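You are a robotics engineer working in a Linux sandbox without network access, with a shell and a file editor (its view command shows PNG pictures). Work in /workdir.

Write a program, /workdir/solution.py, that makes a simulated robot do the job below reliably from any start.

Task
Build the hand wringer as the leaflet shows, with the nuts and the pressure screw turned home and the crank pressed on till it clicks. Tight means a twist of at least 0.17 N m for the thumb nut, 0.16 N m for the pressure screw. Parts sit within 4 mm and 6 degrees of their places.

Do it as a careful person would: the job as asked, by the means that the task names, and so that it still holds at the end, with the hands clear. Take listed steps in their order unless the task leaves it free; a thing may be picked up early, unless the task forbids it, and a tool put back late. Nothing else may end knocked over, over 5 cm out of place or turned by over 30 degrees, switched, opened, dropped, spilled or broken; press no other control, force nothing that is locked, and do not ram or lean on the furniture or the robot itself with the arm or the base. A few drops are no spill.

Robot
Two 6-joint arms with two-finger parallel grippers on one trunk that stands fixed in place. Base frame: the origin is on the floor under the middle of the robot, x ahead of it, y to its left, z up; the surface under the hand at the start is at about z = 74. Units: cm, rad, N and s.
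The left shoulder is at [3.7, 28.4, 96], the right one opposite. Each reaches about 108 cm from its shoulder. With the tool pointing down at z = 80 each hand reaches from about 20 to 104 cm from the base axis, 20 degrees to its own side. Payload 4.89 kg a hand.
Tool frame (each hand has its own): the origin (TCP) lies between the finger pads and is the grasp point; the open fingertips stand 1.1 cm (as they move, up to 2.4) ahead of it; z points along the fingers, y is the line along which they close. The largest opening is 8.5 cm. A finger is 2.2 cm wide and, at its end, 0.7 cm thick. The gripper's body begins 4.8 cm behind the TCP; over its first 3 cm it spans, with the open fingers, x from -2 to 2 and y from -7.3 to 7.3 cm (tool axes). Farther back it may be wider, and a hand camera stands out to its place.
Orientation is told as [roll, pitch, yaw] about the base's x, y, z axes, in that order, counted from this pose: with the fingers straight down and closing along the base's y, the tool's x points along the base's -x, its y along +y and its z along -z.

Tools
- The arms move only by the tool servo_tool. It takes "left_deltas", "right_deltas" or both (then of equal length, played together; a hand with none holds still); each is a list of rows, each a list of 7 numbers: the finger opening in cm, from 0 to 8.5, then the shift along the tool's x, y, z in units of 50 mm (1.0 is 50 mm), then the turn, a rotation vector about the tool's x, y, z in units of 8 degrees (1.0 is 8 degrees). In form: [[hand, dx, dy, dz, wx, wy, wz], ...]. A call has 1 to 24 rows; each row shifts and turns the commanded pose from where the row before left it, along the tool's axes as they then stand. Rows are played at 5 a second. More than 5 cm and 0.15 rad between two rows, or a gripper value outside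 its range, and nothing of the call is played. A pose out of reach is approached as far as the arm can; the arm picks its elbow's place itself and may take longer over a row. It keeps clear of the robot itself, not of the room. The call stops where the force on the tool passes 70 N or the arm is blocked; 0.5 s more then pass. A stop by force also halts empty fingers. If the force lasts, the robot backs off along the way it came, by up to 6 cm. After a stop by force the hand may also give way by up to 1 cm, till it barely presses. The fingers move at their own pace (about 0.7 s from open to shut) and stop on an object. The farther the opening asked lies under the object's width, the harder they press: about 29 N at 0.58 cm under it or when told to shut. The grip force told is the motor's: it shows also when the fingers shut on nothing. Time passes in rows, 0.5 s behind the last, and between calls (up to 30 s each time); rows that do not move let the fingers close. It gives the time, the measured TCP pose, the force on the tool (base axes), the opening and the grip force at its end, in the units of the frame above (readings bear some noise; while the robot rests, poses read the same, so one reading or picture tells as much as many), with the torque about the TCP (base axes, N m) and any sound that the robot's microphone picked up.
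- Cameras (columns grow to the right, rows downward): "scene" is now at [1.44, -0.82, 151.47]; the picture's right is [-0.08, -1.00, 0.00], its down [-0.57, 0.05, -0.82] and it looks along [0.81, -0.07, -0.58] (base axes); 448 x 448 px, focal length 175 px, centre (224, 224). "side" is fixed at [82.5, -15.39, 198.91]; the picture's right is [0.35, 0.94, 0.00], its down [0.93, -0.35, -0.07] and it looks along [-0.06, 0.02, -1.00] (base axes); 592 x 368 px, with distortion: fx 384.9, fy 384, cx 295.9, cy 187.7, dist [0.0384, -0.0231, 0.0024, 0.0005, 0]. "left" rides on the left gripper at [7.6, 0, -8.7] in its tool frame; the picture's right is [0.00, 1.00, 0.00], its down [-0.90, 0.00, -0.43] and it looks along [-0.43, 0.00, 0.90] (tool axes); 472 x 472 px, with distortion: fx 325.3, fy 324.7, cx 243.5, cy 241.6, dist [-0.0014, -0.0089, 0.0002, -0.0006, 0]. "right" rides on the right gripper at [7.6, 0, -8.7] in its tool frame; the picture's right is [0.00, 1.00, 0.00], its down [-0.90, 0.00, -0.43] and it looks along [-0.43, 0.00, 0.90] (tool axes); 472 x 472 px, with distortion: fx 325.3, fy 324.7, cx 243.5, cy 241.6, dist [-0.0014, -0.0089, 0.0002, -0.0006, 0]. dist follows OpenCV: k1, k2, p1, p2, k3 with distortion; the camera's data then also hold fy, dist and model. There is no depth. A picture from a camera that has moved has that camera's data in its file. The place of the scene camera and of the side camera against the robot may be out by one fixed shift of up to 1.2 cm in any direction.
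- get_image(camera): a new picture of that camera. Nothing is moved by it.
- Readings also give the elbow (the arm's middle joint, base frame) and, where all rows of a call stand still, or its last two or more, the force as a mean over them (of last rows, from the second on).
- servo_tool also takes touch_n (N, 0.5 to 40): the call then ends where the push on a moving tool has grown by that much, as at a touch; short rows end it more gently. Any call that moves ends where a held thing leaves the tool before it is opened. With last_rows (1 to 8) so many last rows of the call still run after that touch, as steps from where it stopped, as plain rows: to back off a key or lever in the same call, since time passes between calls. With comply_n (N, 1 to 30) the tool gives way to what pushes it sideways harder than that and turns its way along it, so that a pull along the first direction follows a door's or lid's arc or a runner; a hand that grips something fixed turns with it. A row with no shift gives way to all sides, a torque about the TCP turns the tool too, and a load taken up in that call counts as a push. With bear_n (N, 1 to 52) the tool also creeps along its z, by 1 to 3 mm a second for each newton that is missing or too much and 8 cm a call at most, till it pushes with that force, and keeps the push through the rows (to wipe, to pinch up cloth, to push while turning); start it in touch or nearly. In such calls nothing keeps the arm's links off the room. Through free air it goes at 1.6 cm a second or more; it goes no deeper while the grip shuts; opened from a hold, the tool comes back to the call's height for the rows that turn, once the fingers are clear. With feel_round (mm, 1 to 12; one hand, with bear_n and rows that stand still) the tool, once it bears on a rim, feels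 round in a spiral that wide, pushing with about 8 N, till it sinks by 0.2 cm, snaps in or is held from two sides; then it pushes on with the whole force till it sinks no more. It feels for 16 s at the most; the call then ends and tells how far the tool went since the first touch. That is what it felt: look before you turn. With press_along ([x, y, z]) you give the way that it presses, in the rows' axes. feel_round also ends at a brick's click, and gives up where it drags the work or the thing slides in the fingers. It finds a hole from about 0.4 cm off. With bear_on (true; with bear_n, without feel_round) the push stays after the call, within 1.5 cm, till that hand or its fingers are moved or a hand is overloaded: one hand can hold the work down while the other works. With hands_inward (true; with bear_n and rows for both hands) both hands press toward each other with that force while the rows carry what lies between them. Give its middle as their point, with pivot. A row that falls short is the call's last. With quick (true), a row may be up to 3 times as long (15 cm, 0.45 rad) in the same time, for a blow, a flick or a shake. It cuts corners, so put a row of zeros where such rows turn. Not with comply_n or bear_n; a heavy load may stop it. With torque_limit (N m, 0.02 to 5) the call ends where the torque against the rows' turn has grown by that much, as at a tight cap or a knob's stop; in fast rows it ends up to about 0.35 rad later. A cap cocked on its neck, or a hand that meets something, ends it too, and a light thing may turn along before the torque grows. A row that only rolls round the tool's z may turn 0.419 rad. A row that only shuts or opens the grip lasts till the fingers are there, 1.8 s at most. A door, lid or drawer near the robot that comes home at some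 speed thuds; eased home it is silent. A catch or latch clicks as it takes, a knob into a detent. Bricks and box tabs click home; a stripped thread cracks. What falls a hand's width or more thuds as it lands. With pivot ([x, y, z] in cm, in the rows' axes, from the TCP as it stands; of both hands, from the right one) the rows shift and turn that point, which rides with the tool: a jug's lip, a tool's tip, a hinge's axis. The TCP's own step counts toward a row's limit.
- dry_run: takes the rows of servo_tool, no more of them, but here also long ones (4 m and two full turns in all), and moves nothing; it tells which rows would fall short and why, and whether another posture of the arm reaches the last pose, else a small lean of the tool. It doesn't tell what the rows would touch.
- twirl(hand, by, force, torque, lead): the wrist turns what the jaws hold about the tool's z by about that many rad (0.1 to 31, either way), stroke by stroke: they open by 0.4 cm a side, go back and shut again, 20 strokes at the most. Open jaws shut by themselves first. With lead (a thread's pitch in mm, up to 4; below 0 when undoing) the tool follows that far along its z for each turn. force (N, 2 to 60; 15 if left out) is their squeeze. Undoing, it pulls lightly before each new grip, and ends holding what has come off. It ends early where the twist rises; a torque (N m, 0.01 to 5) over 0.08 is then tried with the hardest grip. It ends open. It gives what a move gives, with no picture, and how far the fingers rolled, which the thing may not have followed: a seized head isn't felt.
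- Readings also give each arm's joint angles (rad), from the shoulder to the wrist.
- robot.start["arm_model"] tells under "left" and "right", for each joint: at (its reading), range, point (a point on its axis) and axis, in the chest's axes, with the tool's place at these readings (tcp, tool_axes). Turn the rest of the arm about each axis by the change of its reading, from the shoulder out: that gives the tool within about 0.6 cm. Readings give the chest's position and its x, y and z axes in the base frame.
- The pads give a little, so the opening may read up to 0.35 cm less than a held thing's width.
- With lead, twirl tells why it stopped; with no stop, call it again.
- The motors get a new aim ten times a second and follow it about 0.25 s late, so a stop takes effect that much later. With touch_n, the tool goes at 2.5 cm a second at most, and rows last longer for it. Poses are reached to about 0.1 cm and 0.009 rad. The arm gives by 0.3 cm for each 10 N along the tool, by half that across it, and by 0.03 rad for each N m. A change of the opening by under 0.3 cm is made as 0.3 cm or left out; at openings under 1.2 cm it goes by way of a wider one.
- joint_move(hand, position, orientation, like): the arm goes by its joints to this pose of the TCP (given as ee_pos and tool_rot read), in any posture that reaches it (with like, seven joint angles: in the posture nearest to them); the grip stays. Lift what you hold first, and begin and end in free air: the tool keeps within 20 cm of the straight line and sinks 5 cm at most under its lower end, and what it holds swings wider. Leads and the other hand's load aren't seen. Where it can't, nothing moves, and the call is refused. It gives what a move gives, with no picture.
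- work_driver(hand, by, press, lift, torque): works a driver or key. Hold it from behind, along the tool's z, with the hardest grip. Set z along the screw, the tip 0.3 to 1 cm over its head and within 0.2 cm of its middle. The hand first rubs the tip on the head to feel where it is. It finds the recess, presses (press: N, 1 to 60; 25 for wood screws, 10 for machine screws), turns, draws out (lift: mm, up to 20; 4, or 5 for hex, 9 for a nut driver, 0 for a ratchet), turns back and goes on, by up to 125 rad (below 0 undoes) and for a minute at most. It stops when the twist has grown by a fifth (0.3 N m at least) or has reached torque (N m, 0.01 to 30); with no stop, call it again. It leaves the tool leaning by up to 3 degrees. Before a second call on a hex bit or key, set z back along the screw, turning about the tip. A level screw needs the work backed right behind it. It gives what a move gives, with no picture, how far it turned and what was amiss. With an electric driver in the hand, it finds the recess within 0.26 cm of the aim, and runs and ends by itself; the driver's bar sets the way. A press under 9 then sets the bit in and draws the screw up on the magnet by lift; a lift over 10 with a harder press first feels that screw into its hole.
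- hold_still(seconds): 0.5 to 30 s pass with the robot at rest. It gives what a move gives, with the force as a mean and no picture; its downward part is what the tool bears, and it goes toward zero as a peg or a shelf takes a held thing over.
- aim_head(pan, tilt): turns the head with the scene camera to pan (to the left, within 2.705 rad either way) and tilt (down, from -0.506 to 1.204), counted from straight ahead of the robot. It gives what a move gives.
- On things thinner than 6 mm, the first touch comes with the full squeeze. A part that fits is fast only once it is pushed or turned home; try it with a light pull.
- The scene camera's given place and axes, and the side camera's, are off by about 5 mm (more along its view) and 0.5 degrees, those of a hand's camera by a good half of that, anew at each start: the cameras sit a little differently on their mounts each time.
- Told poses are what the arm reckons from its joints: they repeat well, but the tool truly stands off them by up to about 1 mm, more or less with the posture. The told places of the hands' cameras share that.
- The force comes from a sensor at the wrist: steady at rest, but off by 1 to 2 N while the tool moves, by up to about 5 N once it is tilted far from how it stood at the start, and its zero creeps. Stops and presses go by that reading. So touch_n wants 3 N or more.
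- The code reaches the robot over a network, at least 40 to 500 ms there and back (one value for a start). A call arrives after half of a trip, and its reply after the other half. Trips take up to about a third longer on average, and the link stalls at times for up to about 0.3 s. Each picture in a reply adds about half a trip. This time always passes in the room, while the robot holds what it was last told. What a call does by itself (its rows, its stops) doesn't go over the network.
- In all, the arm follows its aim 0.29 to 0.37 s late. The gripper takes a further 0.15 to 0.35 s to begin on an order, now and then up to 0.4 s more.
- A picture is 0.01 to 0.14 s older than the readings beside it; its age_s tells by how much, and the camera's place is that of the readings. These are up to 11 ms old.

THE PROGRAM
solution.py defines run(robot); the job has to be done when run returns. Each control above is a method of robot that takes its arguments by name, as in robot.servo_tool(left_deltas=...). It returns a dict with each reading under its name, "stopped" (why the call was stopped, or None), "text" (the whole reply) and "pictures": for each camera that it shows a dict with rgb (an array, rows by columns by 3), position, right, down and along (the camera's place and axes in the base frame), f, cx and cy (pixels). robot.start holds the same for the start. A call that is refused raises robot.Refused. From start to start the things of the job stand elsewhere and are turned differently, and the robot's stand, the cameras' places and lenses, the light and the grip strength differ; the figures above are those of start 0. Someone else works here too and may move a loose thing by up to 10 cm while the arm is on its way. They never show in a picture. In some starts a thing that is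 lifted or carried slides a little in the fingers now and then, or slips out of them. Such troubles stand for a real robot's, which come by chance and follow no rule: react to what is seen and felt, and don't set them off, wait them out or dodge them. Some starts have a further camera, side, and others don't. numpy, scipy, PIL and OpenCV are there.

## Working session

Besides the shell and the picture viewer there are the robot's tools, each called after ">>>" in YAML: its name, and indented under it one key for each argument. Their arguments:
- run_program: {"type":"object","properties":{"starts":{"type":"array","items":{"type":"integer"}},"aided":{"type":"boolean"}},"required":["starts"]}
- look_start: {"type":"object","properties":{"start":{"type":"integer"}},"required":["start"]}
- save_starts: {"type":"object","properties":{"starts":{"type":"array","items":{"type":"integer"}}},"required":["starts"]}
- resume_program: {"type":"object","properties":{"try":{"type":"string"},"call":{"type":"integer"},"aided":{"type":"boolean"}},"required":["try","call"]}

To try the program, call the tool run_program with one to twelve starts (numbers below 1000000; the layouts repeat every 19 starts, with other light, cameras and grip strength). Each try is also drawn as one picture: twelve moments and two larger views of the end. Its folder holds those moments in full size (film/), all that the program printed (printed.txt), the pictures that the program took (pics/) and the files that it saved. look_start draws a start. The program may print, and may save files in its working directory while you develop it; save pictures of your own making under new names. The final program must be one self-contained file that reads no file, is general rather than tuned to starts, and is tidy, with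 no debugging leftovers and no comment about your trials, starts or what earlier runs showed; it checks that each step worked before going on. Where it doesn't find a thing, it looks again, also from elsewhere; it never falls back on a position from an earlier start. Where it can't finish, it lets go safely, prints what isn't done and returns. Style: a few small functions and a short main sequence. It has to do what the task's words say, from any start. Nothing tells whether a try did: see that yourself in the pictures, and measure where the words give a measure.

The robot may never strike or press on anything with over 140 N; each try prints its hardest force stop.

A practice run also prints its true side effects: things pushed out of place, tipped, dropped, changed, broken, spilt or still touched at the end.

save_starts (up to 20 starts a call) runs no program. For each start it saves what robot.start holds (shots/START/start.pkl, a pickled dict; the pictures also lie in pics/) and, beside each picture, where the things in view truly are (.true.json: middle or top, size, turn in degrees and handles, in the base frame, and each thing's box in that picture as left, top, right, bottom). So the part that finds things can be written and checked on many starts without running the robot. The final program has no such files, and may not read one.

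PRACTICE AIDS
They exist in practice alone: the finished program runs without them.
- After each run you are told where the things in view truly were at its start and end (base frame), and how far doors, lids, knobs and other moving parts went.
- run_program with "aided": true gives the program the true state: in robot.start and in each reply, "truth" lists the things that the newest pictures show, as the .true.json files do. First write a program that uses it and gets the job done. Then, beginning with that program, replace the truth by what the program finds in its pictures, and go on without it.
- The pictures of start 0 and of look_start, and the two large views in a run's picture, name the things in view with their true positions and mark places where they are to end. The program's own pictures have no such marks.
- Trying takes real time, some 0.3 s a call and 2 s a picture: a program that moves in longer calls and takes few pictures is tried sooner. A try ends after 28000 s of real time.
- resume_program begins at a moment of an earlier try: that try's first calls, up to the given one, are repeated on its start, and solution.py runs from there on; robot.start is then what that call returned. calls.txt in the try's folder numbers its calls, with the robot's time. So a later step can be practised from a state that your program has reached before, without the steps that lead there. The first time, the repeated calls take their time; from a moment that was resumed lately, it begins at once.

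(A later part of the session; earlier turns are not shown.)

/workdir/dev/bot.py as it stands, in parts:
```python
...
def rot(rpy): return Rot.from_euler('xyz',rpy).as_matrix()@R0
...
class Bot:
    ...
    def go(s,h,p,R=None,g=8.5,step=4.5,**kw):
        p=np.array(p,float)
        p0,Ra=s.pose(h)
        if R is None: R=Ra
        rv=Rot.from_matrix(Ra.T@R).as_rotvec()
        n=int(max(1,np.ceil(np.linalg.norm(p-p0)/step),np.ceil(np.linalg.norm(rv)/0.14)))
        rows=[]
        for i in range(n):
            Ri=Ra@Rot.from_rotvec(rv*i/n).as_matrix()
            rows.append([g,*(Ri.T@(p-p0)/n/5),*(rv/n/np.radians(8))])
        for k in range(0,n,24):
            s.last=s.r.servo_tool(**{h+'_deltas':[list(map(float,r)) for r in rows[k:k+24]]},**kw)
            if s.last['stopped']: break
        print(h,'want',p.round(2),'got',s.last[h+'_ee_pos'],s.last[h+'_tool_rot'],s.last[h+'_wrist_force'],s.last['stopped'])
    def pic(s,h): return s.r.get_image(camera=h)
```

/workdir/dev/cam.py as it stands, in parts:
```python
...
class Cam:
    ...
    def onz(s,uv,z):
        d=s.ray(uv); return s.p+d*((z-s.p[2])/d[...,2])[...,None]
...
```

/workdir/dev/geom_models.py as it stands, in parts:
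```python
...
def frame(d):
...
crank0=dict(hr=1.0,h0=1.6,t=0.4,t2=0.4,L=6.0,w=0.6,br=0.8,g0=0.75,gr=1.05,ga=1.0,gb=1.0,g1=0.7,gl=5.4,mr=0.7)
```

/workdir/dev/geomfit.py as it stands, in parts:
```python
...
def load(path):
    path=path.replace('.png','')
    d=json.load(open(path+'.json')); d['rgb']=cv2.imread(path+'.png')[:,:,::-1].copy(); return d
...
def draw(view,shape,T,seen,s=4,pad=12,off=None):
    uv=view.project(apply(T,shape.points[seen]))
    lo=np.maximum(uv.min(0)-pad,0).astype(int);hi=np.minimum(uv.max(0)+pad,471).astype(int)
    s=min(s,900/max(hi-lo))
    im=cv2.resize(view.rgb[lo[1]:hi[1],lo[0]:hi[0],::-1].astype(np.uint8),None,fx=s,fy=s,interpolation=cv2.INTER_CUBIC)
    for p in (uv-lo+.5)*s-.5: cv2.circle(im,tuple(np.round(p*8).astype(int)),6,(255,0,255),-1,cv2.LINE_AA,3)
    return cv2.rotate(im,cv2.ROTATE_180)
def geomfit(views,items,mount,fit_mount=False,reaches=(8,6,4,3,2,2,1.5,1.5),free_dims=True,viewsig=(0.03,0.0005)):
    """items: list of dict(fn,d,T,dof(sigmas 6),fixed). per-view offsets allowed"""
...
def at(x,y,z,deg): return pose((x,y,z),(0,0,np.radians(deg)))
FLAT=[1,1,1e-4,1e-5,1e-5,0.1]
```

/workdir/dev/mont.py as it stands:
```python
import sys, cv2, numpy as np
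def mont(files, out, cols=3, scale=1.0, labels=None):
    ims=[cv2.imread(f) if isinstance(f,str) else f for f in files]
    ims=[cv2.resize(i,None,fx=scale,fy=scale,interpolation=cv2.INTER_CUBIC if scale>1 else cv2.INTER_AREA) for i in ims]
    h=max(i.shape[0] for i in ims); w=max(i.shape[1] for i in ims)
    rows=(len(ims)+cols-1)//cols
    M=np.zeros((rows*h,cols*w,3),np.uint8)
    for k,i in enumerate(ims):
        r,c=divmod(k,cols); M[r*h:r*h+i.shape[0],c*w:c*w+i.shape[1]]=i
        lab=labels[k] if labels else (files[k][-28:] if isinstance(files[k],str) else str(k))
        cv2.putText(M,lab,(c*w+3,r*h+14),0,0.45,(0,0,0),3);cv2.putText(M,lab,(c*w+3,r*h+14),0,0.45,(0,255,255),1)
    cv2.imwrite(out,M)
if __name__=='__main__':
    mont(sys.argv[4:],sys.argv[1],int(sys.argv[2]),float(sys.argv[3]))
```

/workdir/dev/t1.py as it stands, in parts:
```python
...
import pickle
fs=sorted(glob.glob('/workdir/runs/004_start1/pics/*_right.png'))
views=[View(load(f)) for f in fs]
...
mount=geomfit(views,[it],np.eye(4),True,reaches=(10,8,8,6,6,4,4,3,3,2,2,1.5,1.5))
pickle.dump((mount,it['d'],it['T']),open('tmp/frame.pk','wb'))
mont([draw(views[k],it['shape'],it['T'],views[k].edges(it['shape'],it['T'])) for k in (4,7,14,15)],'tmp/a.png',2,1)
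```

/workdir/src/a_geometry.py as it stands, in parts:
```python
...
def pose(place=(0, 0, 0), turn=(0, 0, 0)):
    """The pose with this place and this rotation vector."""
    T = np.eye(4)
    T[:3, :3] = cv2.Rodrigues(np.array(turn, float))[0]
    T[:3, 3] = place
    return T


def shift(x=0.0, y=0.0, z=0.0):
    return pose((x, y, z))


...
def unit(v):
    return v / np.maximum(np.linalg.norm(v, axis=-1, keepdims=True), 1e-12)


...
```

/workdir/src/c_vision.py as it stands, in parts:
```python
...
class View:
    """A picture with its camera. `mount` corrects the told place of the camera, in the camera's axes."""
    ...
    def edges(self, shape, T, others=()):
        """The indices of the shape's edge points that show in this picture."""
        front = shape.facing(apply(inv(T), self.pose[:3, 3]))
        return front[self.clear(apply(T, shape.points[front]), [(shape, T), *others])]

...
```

View /workdir/dev/tmp/a.png

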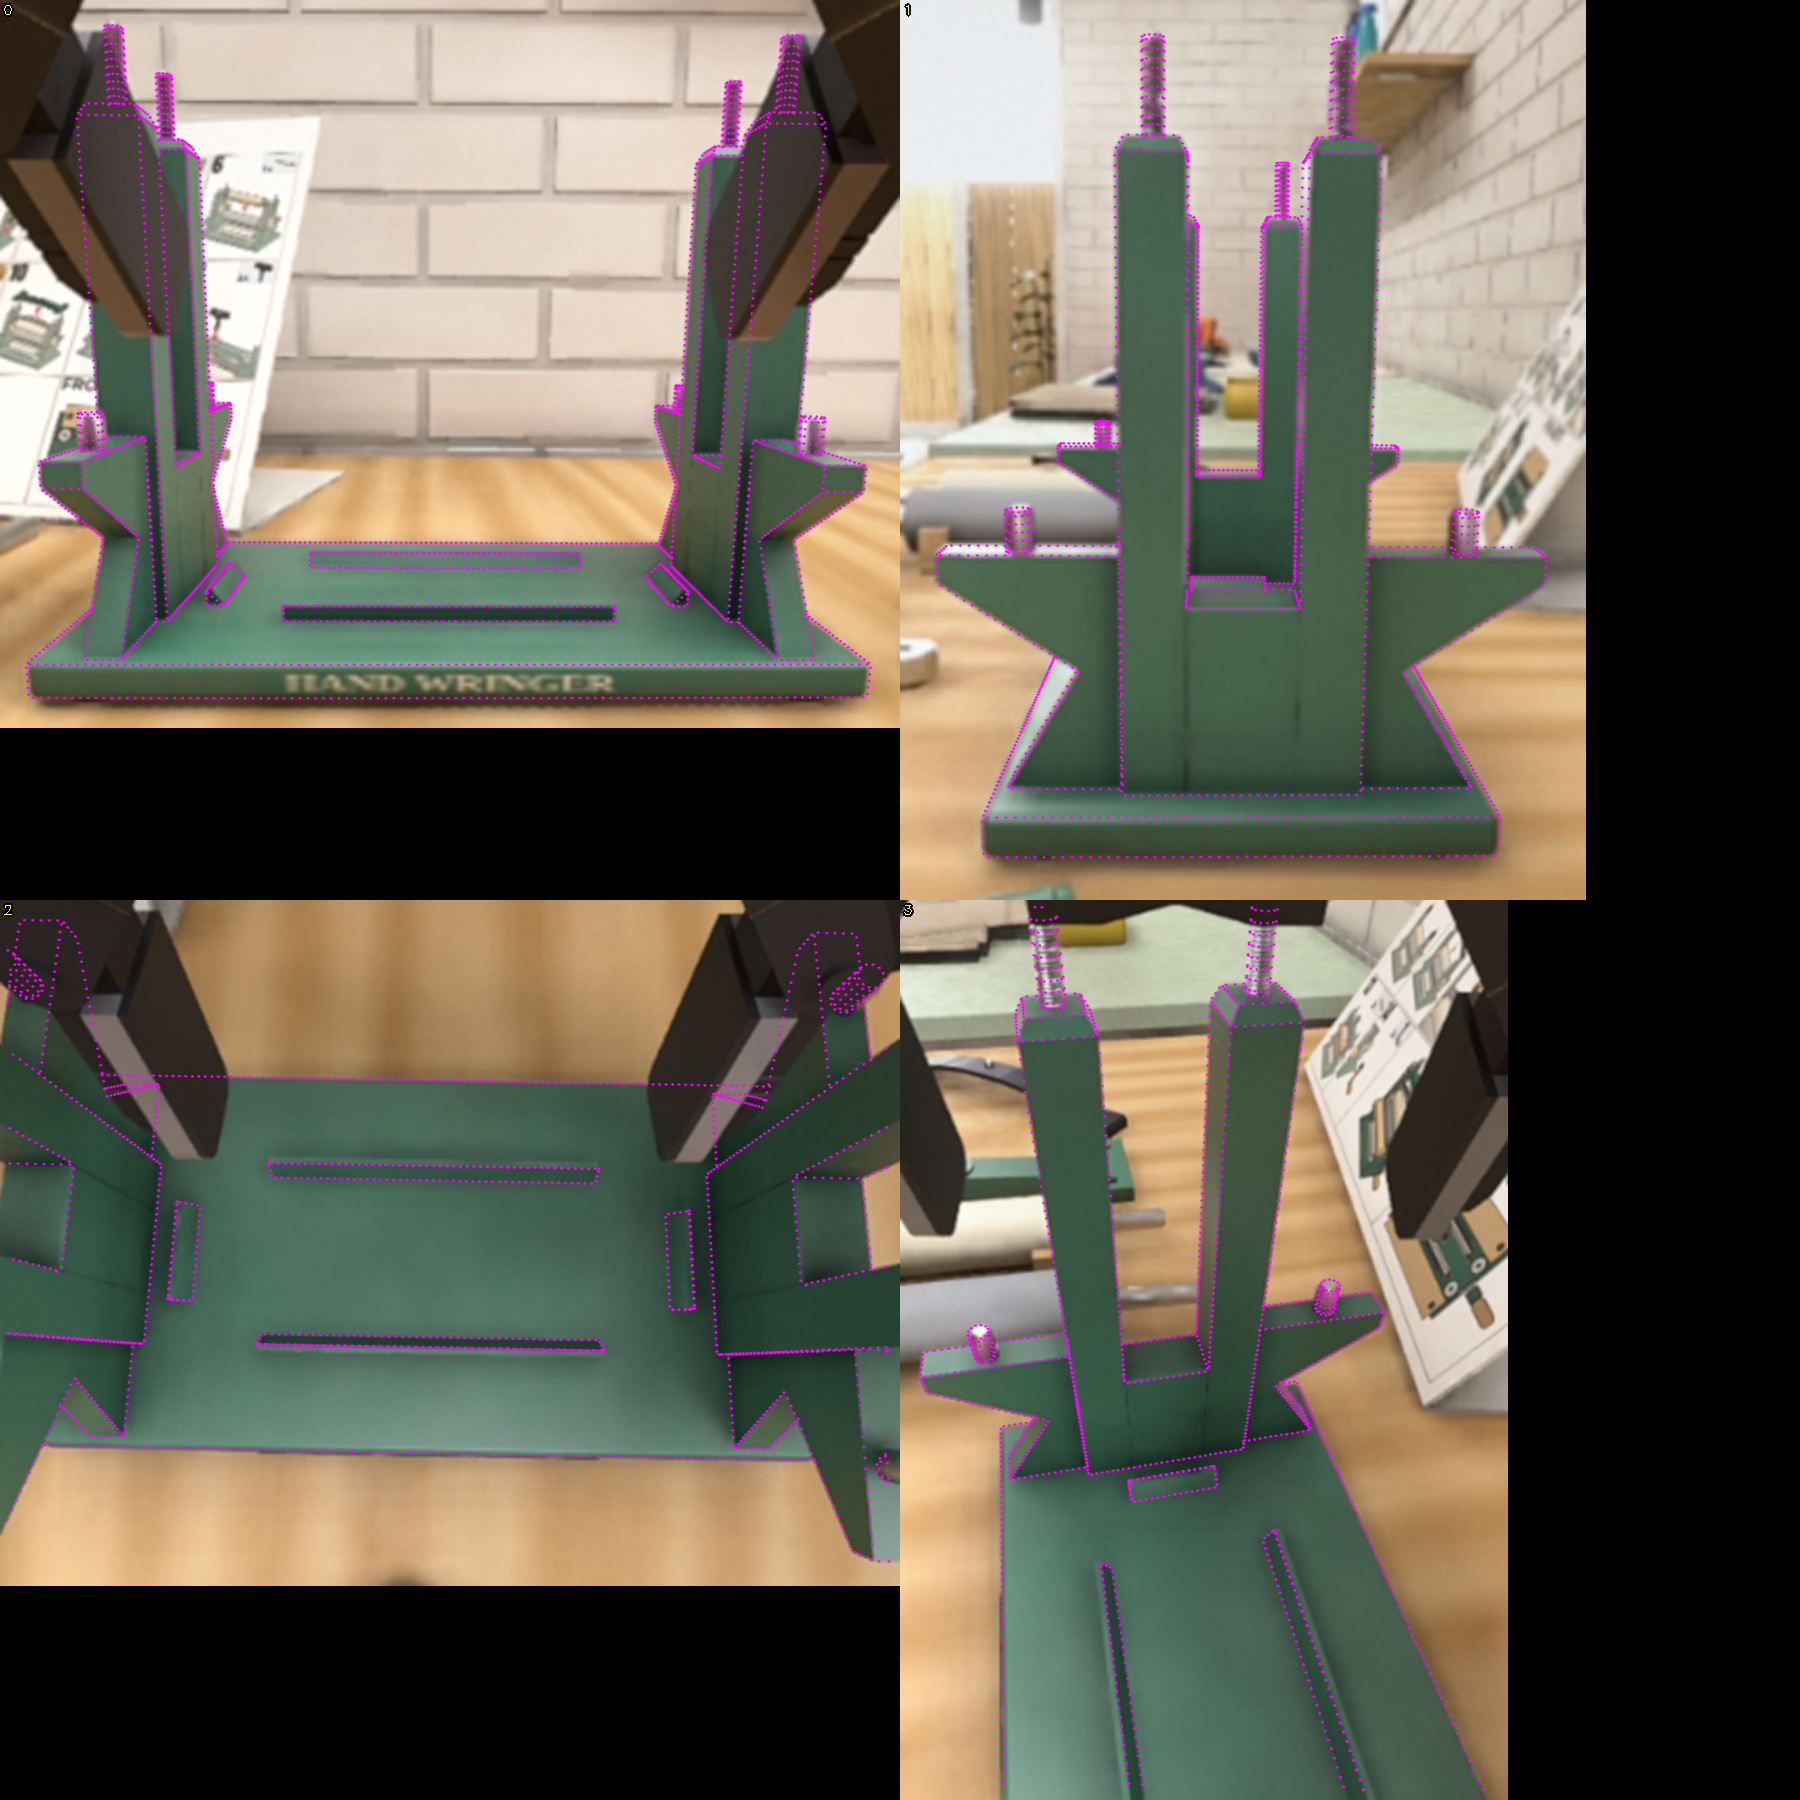

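```bash
cd /workdir/dev; cat > t2.py <<'E'
from geomfit import *
import pickle
mount,fd,FT=pickle.load(open('tmp/frame.pk','rb'))
for k in 'pt b0 b1 sill st bt bl bb gz pz rz'.split(): fd[k]+=0.15
fd.update(st=21.8,px=11.2,be=8.3,bx=13.5)
mount=mount@shift(z=-0.12)
fs=sorted(glob.glob('/workdir/runs/004_start1/pics/*_right.png'))[1::2]+sorted(glob.glob('/workdir/runs/005_start1/pics/*_right.png'))[1:]
fs=[f for f in fs if '062_' not in f]
views=[View(load(f),mount) for f in fs]
from cam import Cam,tri
def cam(n):
    c=Cam.load(f'/workdir/runs/005_start1/pics/{n:03d}_right');v=View(load(f'/workdir/runs/005_start1/pics/{n:03d}_right'),mount);c.p=v.pose[:3,3];c.R=v.pose[:3,:3].T;return c
def u(x,y): return [471.5-(128+(x%460)/2.3),471.5-(130+(y%460)/2.3)]
bar=cam(50).onz(u(303,155),74.85);tip=cam(50).onz(u(120,302),74.7);print(bar,tip,np.linalg.norm(bar-tip))
ST=pose(bar,(0,0,np.arctan2(*(bar-tip)[1::-1])))
c=cam(62);hub=c.onz(u(213,613),75);end=c.onz(u(268,782),75);gl=c.onz(u(420,730),75);print(hub,end,gl,np.linalg.norm(hub-end),np.linalg.norm(gl-end))
ey=unit(end-hub);ex=unit(gl-end);ez=unit(np.cross(ex,ey));CT=np.eye(4);CT[:3,:3]=np.c_[np.cross(ey,ez),ey,ez];CT[:3,3]=hub
crank0['L']=np.linalg.norm(hub-end)
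pk=cam(83).onz(u(258,1128),76.5);print(pk)
FREE=[.3,.3,.3,.1,.1,.1]
items=[dict(fn=frame,d=fd,T=FT,dof=FLAT,fixed=('st','px','be')),
 dict(fn=bearing,d=dict(bronze0),T=at(43.5,-18.8,74,-106),dof=FLAT,fixed=('h',)),
 dict(fn=bearing,d=dict(top0),T=at(43.4,-11.9,74,-109),dof=FLAT,fixed=('h',)),
 dict(fn=bearing,d=dict(middle0),T=at(50.5,-10.5,74,-165),dof=FLAT,fixed=('h',)),
 dict(fn=pan,d=dict(pan0),T=at(48.8,-28.8,74,6),dof=FLAT,fixed=('h',)),
 dict(fn=board,d=dict(board0),T=at(56.9,-36.7,74,-1),dof=FLAT),
 dict(fn=cup,d=dict(cup0),T=at(83.4,-35.8,74,0),dof=FLAT),
 dict(fn=puck,d=dict(puck0),T=at(*pk[:2],74,0),dof=FLAT),
 dict(fn=nut,d=dict(nut0),T=at(55.66,2.45,74,0),dof=FLAT),
 dict(fn=screw,d=dict(screw0),T=ST,dof=FREE),
 dict(fn=crank,d=dict(crank0),T=CT,dof=FREE),
]
mount=geomfit(views,items,mount,True,reaches=(8,6,4,4,4,4,3,3,3,2,2,1.5))
pickle.dump((mount,[(it['d'],it['T']) for it in items]),open('tmp/right.pk','wb'))
V={int(f[-13:-10]):v for f,v in zip(fs,views) if '005_start' in f}
ims=[]
for k,ns in ((1,(13,)),(2,(28,)),(3,(38,45)),(7,(85,)),(9,(50,55,57)),(10,(68,78,102,110))):
    it=items[k]
    for n in ns: ims.append(draw(V[n],it['shape'],it['T'],V[n].edges(it['shape'],it['T']),s=3.2))
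mont([i[:440,:460] for i in ims],'tmp/a.png',4,1)
E
time python3 t2.py
```

```text
[ 54.24819838 -20.55978315  74.85      ] [ 50.98434952 -16.55126279  74.7       ] 5.171406469525873
[ 64.76935736 -15.82707881  75.        ] [ 66.76352319 -21.73556641  75.        ] [ 72.04802448 -19.84952169  75.        ] 6.235938026523541 5.610981966950269
[ 72.24847156 -27.95061601  76.5       ]
reach 8 rms 1.346 w 42431.0
reach 6 rms 0.86 w 47361.0
reach 4 rms 0.587 w 44710.0
reach 4 rms 0.512 w 49426.0
reach 4 rms 0.485 w 51088.0
reach 4 rms 0.474 w 51613.0
reach 3 rms 0.386 w 48137.0
reach 3 rms 0.383 w 48329.0
reach 3 rms 0.381 w 48451.0
reach 2 rms 0.292 w 42034.0
reach 2 rms 0.291 w 42085.0
reach 1.5 rms 0.239 w 37255.0
mount [ 0.0209  0.0365  0.0377  0.0002 -0.0008  0.0004] view offs rms [0.0363 0.0378 0.0326 0.0004 0.0004 0.0006]
frame [68.487  2.42  74.   ] [ -0.    -0.   -88.22] {'px': 11.2, 'pw': 0.99, 'y0': 1.545, 'y1': 3.332, 'pt': 19.152, 'ch': 0.212, 'chz': 0.405, 'bx': 13.48, 'by': 6.977, 'b0': 0.435, 'b1': 1.445, 'sill': 6.901, 'sr': 0.276, 'st': 21.8, 'sy': 2.458, 'bw': 0.6, 'bt': 8.241, 'be': 8.3, 'bl': 7.467, 'bb': 4.198, 'gy': 6.567, 'gz': 6.902, 'pr': 0.322, 'pz': 9.458, 'py': 6.187, 'rl': 6.052, 'r0': 2.905, 'r1': 3.285, 'r2': 3.289, 'rz': 2.069, 'el': 1.776, 'e0': 8.604, 'e1': 9.234, 'e2': 9.241}
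bearing [ 43.433 -18.858  74.   ] [  -0.     -0.   -105.37] {'h': 1.8, 'w': 1.463, 'l': 2.097, 'b': 1.508, 'fi': 1.05, 'g': 0.635, 'go': 0.932, 'hi': 1.208, 'gv': 0.153}
bearing [ 43.276 -11.907  74.   ] [  -0.      0.   -108.57] {'h': 2.2, 'w': 1.457, 'l': 2.094, 'b': 1.503, 'fi': 1.053, 'g': 0.633, 'lo': 0.621, 'gw': 0.214, 'gp': 0.939}
bearing [ 50.349 -10.492  74.   ] [   0.     -0.   -164.63] {'h': 3.8, 'w': 1.468, 'l': 2.099, 'b': 1.512, 'fi': 1.049, 'g': 0.629, 'go': 0.929, 'hi': 3.23, 'gv': -0.0, 'lo': 0.613, 'gw': 0.215, 'gp': 0.91}
pan [ 48.762 -28.844  74.   ] [-0.    0.    5.91] {'a': 8.49, 'b': 2.789, 'a0': 8.378, 'b0': 2.686, 'r': 0.542, 'h': 1.8, 't': 0.282}
board [ 56.864 -36.694  74.   ] [ 0.    0.   -0.63] {'a': 12.384, 'b': 2.196, 'h': 1.094, 'r': 0.566, 'r2': 0.42, 'x': 11.187}
cup [ 83.379 -35.703  74.   ] [-0.   -0.    1.31] {'r': 1.176, 'h': 1.326}
puck [ 72.209 -27.957  74.   ] [ 0.   -0.    1.66] {'r': 2.39, 'h': 2.357, 'hr': 0.613, 'hr2': 0.5}
nut [55.433  2.589 74.   ] [ 0.   -0.    1.79] {'r': 1.248, 'z': 0.404, 'h': 1.421, 'r0': 0.954, 'hr': 0.281}
screw [ 54.208 -20.56   74.874] [  6.51   0.45 -51.68] {'bw': 0.721, 'bl': 2.495, 'bt': 0.387, 'hr': 0.885, 'h0': 1.209, 'h1': 0.541, 'sr': 0.47, 's': 4.94}
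crank [ 64.694 -15.889  75.088] [-179.81   -0.75   18.54] {'hr': 1.046, 'h0': 1.71, 't': 0.494, 't2': 0.501, 'L': 6.015, 'w': 0.598, 'br': 0.888, 'g0': 0.848, 'gr': 1.091, 'ga': 0.947, 'gb': 0.844, 'g1': 0.644, 'gl': 5.495, 'mr': 0.773}
real	0m25.706s
user	0m39.286s
sys	0m0.504s
```

View /workdir/dev/tmp/a.png

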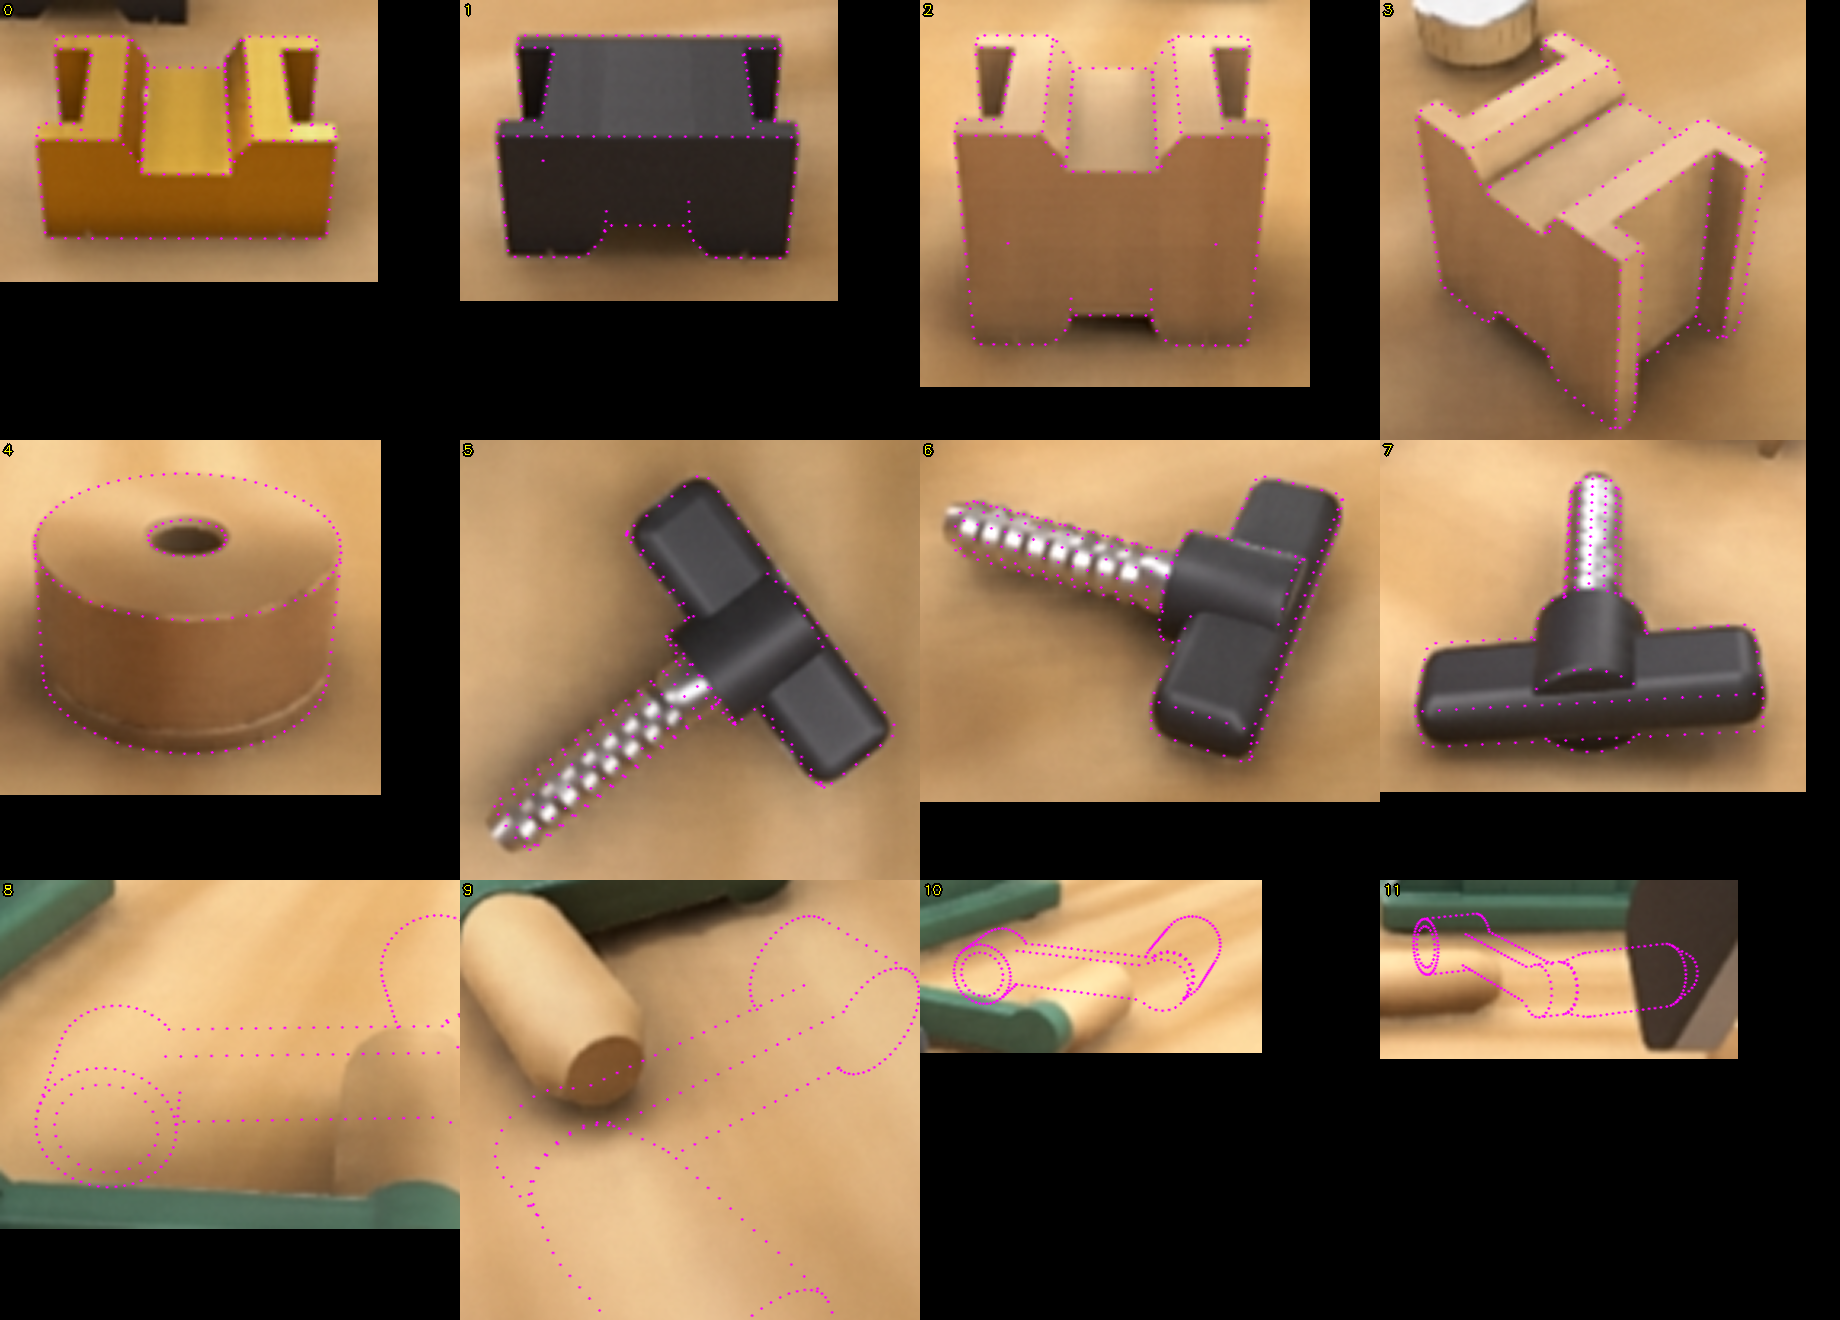

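```bash
cd /workdir/dev; cat > t3.py <<'E'
from geomfit import *
import pickle
_,R=pickle.load(open('tmp/right.pk','rb'))
fs=sorted(glob.glob('/workdir/runs/005_start1/pics/*_left.png'))
views=[View(load(f)) for f in fs]
RO=[1,1,.2,1e-5,.01,.05]
items=[dict(fn=frame,d=R[0][0],T=R[0][1],dof=[.03,.03,1e-4,1e-5,1e-5,.001],fixed=tuple(R[0][0])),
 dict(fn=bearing,d=R[1][0],T=at(46.5,15.3,74,-83),dof=FLAT,fixed=tuple(R[1][0])),
 dict(fn=bearing,d=R[3][0],T=at(49.5,9.3,74,-81),dof=FLAT,fixed=tuple(R[3][0])),
 dict(fn=bearing,d=R[2][0],T=at(42.2,4.1,74,-89),dof=FLAT,fixed=tuple(R[2][0])),
 dict(fn=nut,d=dict(nut0),T=at(39.7,14.5,74,0),dof=FLAT),
 dict(fn=roller,d=dict(drive0),T=at(57.85,22,76.65,0),dof=RO),
 dict(fn=roller,d=dict(upper0),T=at(57.8,29,76.65,0),dof=RO),
 dict(fn=bridge,d=dict(bridge0),T=at(57.2,38.8,74,1),dof=FLAT),
 dict(fn=spring,d=dict(spring0),T=at(59.7,54.5,74,139),dof=FLAT),
]
mount=geomfit(views,items,np.eye(4),True,reaches=(12,10,8,8,6,6,4,4,4,4,3,3,3,2,2,1.5))
pickle.dump((mount,[(it['d'],it['T']) for it in items]),open('tmp/left.pk','wb'))
V={int(f[-12:-9]):v for f,v in zip(fs,views)}
ims=[]
for k,ns in ((5,(127,141)),(7,(151,157)),(8,(164,167,171)),(4,(123,))):
    it=items[k]
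    for n in ns: ims.append(draw(V[n],it['shape'],it['T'],V[n].edges(it['shape'],it['T']),s=4))
mont([i[:300] for i in ims],'tmp/a.png',2,1)
E
time python3 t3.py | tail -12
```

```text
reach 2 rms 0.278 w 16018.0
reach 1.5 rms 0.229 w 14301.0
mount [ 0.1105 -0.0615  0.3627  0.0013  0.0029 -0.0044] view offs rms [0.0195 0.0199 0.0286 0.0003 0.0002 0.0004]
frame [68.635  2.381 74.   ] [ -0.    -0.   -88.38] {'px': 11.2, 'pw': 0.99, 'y0': 1.545, 'y1': 3.332, 'pt': 19.152, 'ch': 0.212, 'chz': 0.405, 'bx': 13.48, 'by': 6.977, 'b0': 0.435, 'b1': 1.445, 'sill': 6.901, 'sr': 0.276, 'st': 21.8, 'sy': 2.458, 'bw': 0.6, 'bt': 8.241, 'be': 8.3, 'bl': 7.467, 'bb': 4.198, 'gy': 6.567, 'gz': 6.902, 'pr': 0.322, 'pz': 9.458, 'py': 6.187, 'rl': 6.052, 'r0': 2.905, 'r1': 3.285, 'r2': 3.289, 'rz': 2.069, 'el': 1.776, 'e0': 8.604, 'e1': 9.234, 'e2': 9.241}
bearing [46.483 15.307 74.   ] [  0.    -0.   -82.79] {'h': 1.8, 'w': 1.463, 'l': 2.097, 'b': 1.508, 'fi': 1.05, 'g': 0.635, 'go': 0.932, 'hi': 1.208, 'gv': 0.153}
bearing [49.491  9.364 74.   ] [ -0.   -0.  -81.2] {'h': 3.8, 'w': 1.468, 'l': 2.099, 'b': 1.512, 'fi': 1.049, 'g': 0.629, 'go': 0.929, 'hi': 3.23, 'gv': -0.0, 'lo': 0.613, 'gw': 0.215, 'gp': 0.91}
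bearing [42.188  4.138 74.   ] [  0.    -0.   -88.76] {'h': 2.2, 'w': 1.457, 'l': 2.094, 'b': 1.503, 'fi': 1.053, 'g': 0.633, 'lo': 0.621, 'gw': 0.214, 'gp': 0.939}
nut [39.712 14.527 74.   ] [ 0.    0.   -5.06] {'r': 1.195, 'z': 0.379, 'h': 1.529, 'r0': 0.992, 'hr': 0.309}
roller [57.797 21.99  76.672] [-0.    0.02 -0.24] {'r': 1.891, 'a': 7.988, 'cr': 0.853, 'c': 9.598, 'sr': 0.519, 's0': 13.115, 's1': 15.574}
roller [57.81  29.064 76.692] [-0.   -0.25  0.05] {'r': 1.903, 'a': 8.001, 'cr': 0.815, 'c': 9.6, 'sr': 0.556, 's0': 13.116, 's1': 13.079}
bridge [57.176 38.786 74.   ] [-0.    0.    0.69] {'e0': 9.804, 'e1': 12.584, 'ey': 3.578, 'eh': 1.176, 'w': 1.411, 'bh': 1.849, 'b2': 1.2, 'r': 1.78, 'h': 1.994, 'hr': 0.441, 'hr2': 0.35, 'hx': 11.194, 'hy': 2.434, 'cr': 0.688, 'cr2': 0.45}
spring [59.657 54.555 74.   ] [  0.    -0.   139.34] {'x1': 2.201, 'x2': 5.003, 'x3': 7.457, 'x4': 9.602, 'x5': 13.134, 'x6': 13.382, 'x7': 13.193, 'z1': 2.599, 'z2': 2.274, 'z3': 1.676, 'z4': 0.997, 't': 0.479, 'w': 1.298, 'pr': 0.296, 'pz': 3.21}
real	0m19.573s
user	0m23.716s
sys	0m0.793s
```

View /workdir/dev/tmp/a.png

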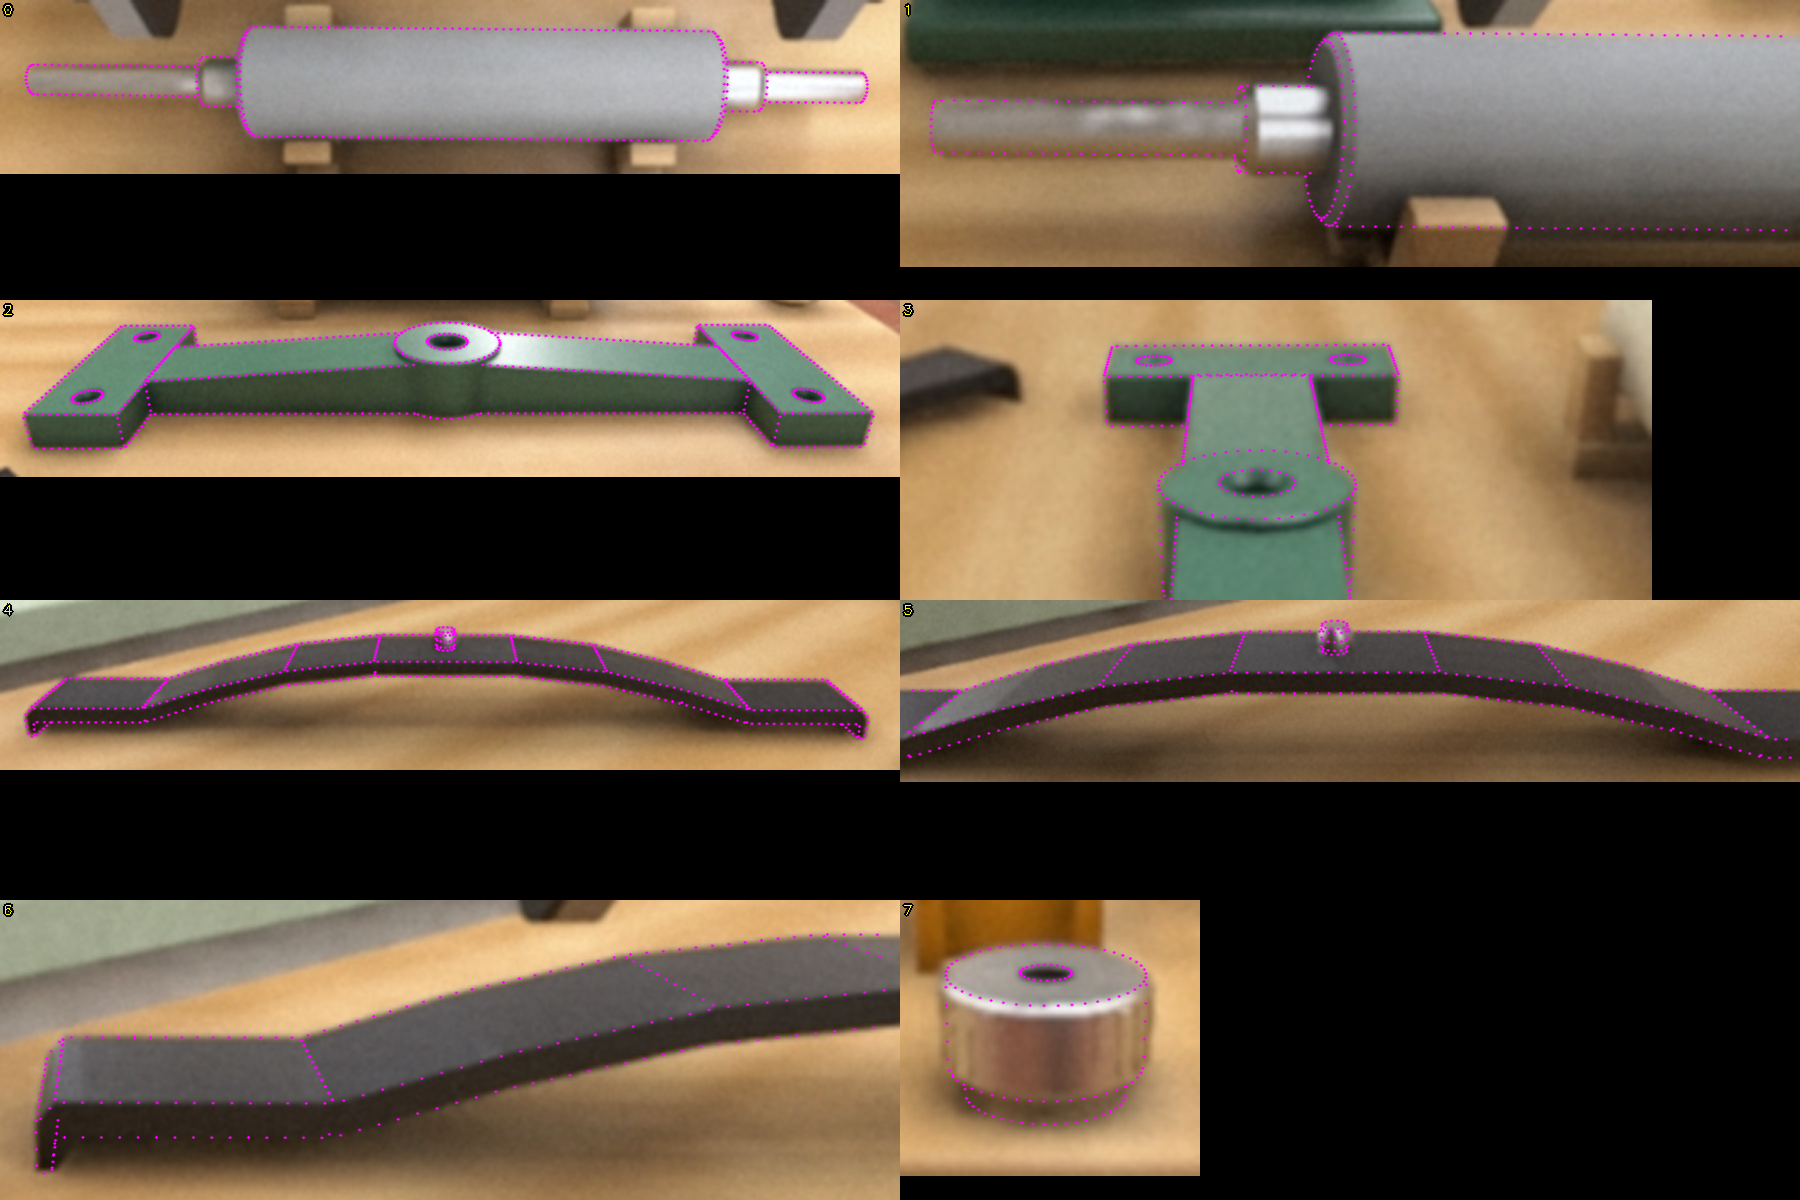

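```bash
cd /workdir
cat > solution.py <<'E'
import sys; sys.path.insert(0,'/workdir/dev')
from bot import *
def run(robot):
    h='right'
    b=Bot(robot)
    C=[*b.pose(h)]
    def go(p,R,g=8.5,step=4.5,still=0,**kw):
        p=np.array(p,float);p0,Ra=C
        rv=Rot.from_matrix(Ra.T@R).as_rotvec()
        n=int(max(1,np.ceil(np.linalg.norm(p-p0)/step),np.ceil(np.linalg.norm(rv)/0.14)))
        rows=[]
        for i in range(n):
            Ri=Ra@Rot.from_rotvec(rv*i/n).as_matrix()
            rows.append([g,*map(float,Ri.T@(p-p0)/n/5),*map(float,rv/n/np.radians(8))])
        rows+=[[g,0,0,0,0,0,0]]*still
        b.last=robot.servo_tool(**{h+'_deltas':rows},**kw)
        C[:]=p,R
        rep('go %s'%p.round(2))
        if b.last['stopped']: C[:]=b.pose(h)
    def rep(s):
        p,R=b.pose(h)
        print(b.last['time_s'],s,'err',(p-C[0]).round(2),Rot.from_matrix(R@C[1].T).as_rotvec().round(3),'F',b.last[h+'_wrist_force'],b.last[h+'_torque'],b.last[h+'_opening'],b.last[h+'_grasp_force'],b.last['stopped'])
    def hold():
        b.last=robot.hold_still(seconds=0.5); rep('hold')
    b.go('left',[50,55,115])
    R=rot([0,0,0])
    for p in ([55,-20,100],[60,-25,105],[50,-15,95],[55,-20,100]):
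        go(p,R); hold(); hold()
    for k in range(6): go(C[0]+[0.03,0,0],R)
    for k in range(6): go(C[0]+[-0.03,0.03,0],R)
    for k in range(6): go(C[0]+[0,0,-0.1],R)
    for k in range(4): go(C[0],rot([0,0.003*(k+1),0.003*(k+1)]))
    go([80,-25,100],R)
    go([80,-25,88],R)
    for g in (8.5,7,5.5,4,3,2,1,0):
        go(C[0],R,g=g,still=3); robot.get_image(camera='right')
    print(b.last['text'])
    go([80,-25,102],R)
    go([80,-25,102],rot([0,0,np.pi/2]))
    go([68.2,-14,102],rot([0,0,np.pi/2]),g=0)
    go([68.2,-14,102],rot([0,0,0]),g=0)
    go([68.2,-18,102],rot([0,0,0]),g=0)
    go([68.0,-20,90],rot([0,0,0]),g=0)
    go([68.0,-20,81],rot([0,0,0]),g=0,touch_n=5)
    go([68.0,-8,81],rot([0,0,0]),g=0,touch_n=4,step=1)
    print(b.last['text'])
    for k in range(8):
        go(C[0]+[0,0.2,0],R,g=0,still=2)
        print(robot.get_image(camera='side')['truth'][0]) if k in (3,7) else None
    go(C[0]+[0,-4,0],R,g=0)
    print(robot.dry_run(right_deltas=[[0,-8,4,-4,0,0,0]])['text'])
    print({k:v for k,v in robot.dry_run(right_deltas=[[0,0,0,-4,0,0,0],[0,-8,4,-4,0,0,0]]).items() if k!='truth'})
E
```

```text
(no output)
```

>>> run_program:
  starts: [1]
  aided: true

```text
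start 1: the program ran to its end; ended at 98 s after 74 calls; force stops 0; side effects: none; picture: runs/006_start1/film.png
truly, at the start (base frame, cm): wringer frame middle [68.6, 2.4, 84.9], turned -88.0 degrees; drip pan middle [48.8, -28.8, 74.9], turned 6.0 degrees; bronze bearing middle [46.5, 15.3, 74.9], turned -83.0 degrees; bronze bearing middle [43.5, -18.8, 74.9], turned -106.0 degrees; middle bearing middle [50.5, -10.5, 75.9], turned -165.0 degrees; middle bearing middle [49.5, 9.3, 75.9], turned -81.0 degrees; top bearing middle [42.2, 4.1, 75.1], turned -89.0 degrees; top bearing middle [43.4, -11.9, 75.1], turned -109.0 degrees; drive roller middle [59.1, 22.0, 76.7], turned 90.0 degrees; top roller middle [57.8, 29.0, 76.7], turned -90.0 degrees; leaf spring middle [59.7, 54.5, 75.6], turned 139.0 degrees; thrust cup middle [83.4, -35.8, 74.7], turned 169.0 degrees; top bridge middle [57.2, 38.8, 75.0], turned 1.0 degrees; feed board middle [56.9, -36.7, 74.5], turned -1.0 degrees; feed board middle [64.4, -49.0, 74.5], turned 4.0 degrees; thumb nut middle [39.7, 14.5, 74.7], turned -106.0 degrees
truly, at the end (base frame, cm): wringer frame middle [68.6, 2.7, 84.9], turned -89.0 degrees; drip pan middle [48.8, -28.8, 74.9], turned 6.0 degrees; bronze bearing middle [46.5, 15.3, 74.9], turned -83.0 degrees; bronze bearing middle [43.5, -18.8, 74.9], turned -106.0 degrees; middle bearing middle [50.5, -10.5, 75.9], turned -165.0 degrees; middle bearing middle [49.5, 9.3, 75.9], turned -81.0 degrees; top bearing middle [42.2, 4.1, 75.1], turned -89.0 degrees; top bearing middle [43.4, -11.9, 75.1], turned -109.0 degrees; drive roller middle [59.1, 22.0, 76.7], turned 90.0 degrees; top roller middle [57.8, 29.0, 76.7], turned -90.0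 degrees; leaf spring middle [59.7, 54.5, 75.6], turned 139.0 degrees; thrust cup middle [83.4, -35.8, 74.7], turned 169.0 degrees; top bridge middle [57.2, 38.8, 75.0], turned 1.0 degrees; feed board middle [56.9, -36.7, 74.5], turned -1.0 degrees; feed board middle [64.4, -49.0, 74.5], turned 4.0 degrees; thumb nut middle [39.7, 14.5, 74.7], turned -106.0 degrees
ight_grasp_force: 24.8
right_joint angles: [0.197, 0.644, 0.0, 1.611, 2.255, 1.569, 0.194]
right_elbow: [30.9, -36.29, 130.0]
right joints allow a turn about the tool's z of: [2.793, -3.142]
chest position: [0.01, 0.02, 95.99]
chest axes: [[1.0, 0.0, 0.0], [0.0, 1.0, -0.0001], [0.0, 0.0001, 1.0]]
head pan, tilt: [0.073, 0.782]
stopped in row 5 (right hand): the force on the tool changed by as much as was asked; the commanded pose now lies on the row's line, as far along as the tool got
85.2 go [ 67.98 -15.67  81.02] err [-0.03 -0.19 -0.04] [ 0.007 -0.    -0.004] F [-0.8, -5.3, -0.5] [0.35, -0.07, 0.11] 0.0 24.5 None
86.7 go [ 67.98 -15.47  81.02] err [-0.04 -0.36 -0.07] [ 0.012 -0.    -0.005] F [0.1, -8.4, 0.0] [0.57, -0.01, 0.11] 0.0 24.3 None
88.2 go [ 67.98 -15.27  81.02] err [ 0.   -0.49 -0.13] [0.022 0.    0.   ] F [-1.8, -14.1, -0.1] [0.96, -0.09, 0.29] 0.0 23.9 None
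89.6 go [ 67.98 -15.07  81.02] err [-0.01 -0.66 -0.15] [ 0.026 -0.    -0.002] F [0.0, -18.2, -1.5] [1.09, -0.06, 0.24] 0.0 24.6 None
{'name': 'wringer frame', 'centre': [68.6, 2.4, 84.9], 'size': [27.0, 16.6, 21.8], 'yaw': -88.0, 'tilt': 0, 'foot_top_z': [74.0, 95.8]}
91.5 go [ 67.98 -14.87  81.02] err [ 0.   -0.79 -0.23] [0.037 0.    0.003] F [-2.0, -23.6, -1.7] [1.41, -0.09, 0.42] 0.0 24.6 None
92.9 go [ 67.98 -14.67  81.02] err [-0.05 -0.85 -0.19] [ 0.042 -0.002  0.007] F [-2.9, -26.1, -0.7] [1.64, -0.15, 0.52] 0.0 23.4 None
94.3 go [ 67.98 -14.47  81.02] err [-0.02 -0.83 -0.12] [ 0.044 -0.003  0.007] F [-3.4, -26.4, 0.8] [1.77, -0.18, 0.54] 0.0 24.2 None
95.8 go [ 67.98 -14.27  81.02] err [-0.01 -1.01 -0.14] [ 0.047 -0.004  0.009] F [-4.0, -29.6, -0.9] [1.9, -0.2, 0.63] 0.0 23.7 None
{'name': 'wringer frame', 'centre': [68.6, 2.7, 84.9], 'size': [27.0, 16.6, 21.8], 'yaw': -89.0, 'tilt': 0, 'foot_top_z': [74.0, 95.8]}
97.2 go [ 67.98 -18.27  81.02] err [ 0.01  0.02 -0.01] [ 0.005 -0.    -0.005] F [-0.4, 0.1, 0.2] [0.01, -0.04, 0.02] 0.0 24.6 None
right hand would fall short: row 1 (row 1: joint 3 at its end (1 is at the shoulder); short by 22.6 cm and 0.0 rad; no clear posture reaches the last pose from here)
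{'stopped': None, 'text': 'right hand would fall short: row 2 (row 2: joint 3 at its end (1 is at the shoulder); short by 29.6 cm and 0.0 rad; no clear posture reaches the last pose from here)', 'right hand would fall short': 'row 2 (row 2: joint 3 at its end (1 is at the shoulder); short by 29.6 cm and 0.0 rad; no clear posture reaches the last pose from here)', 'pictures': {}}
```

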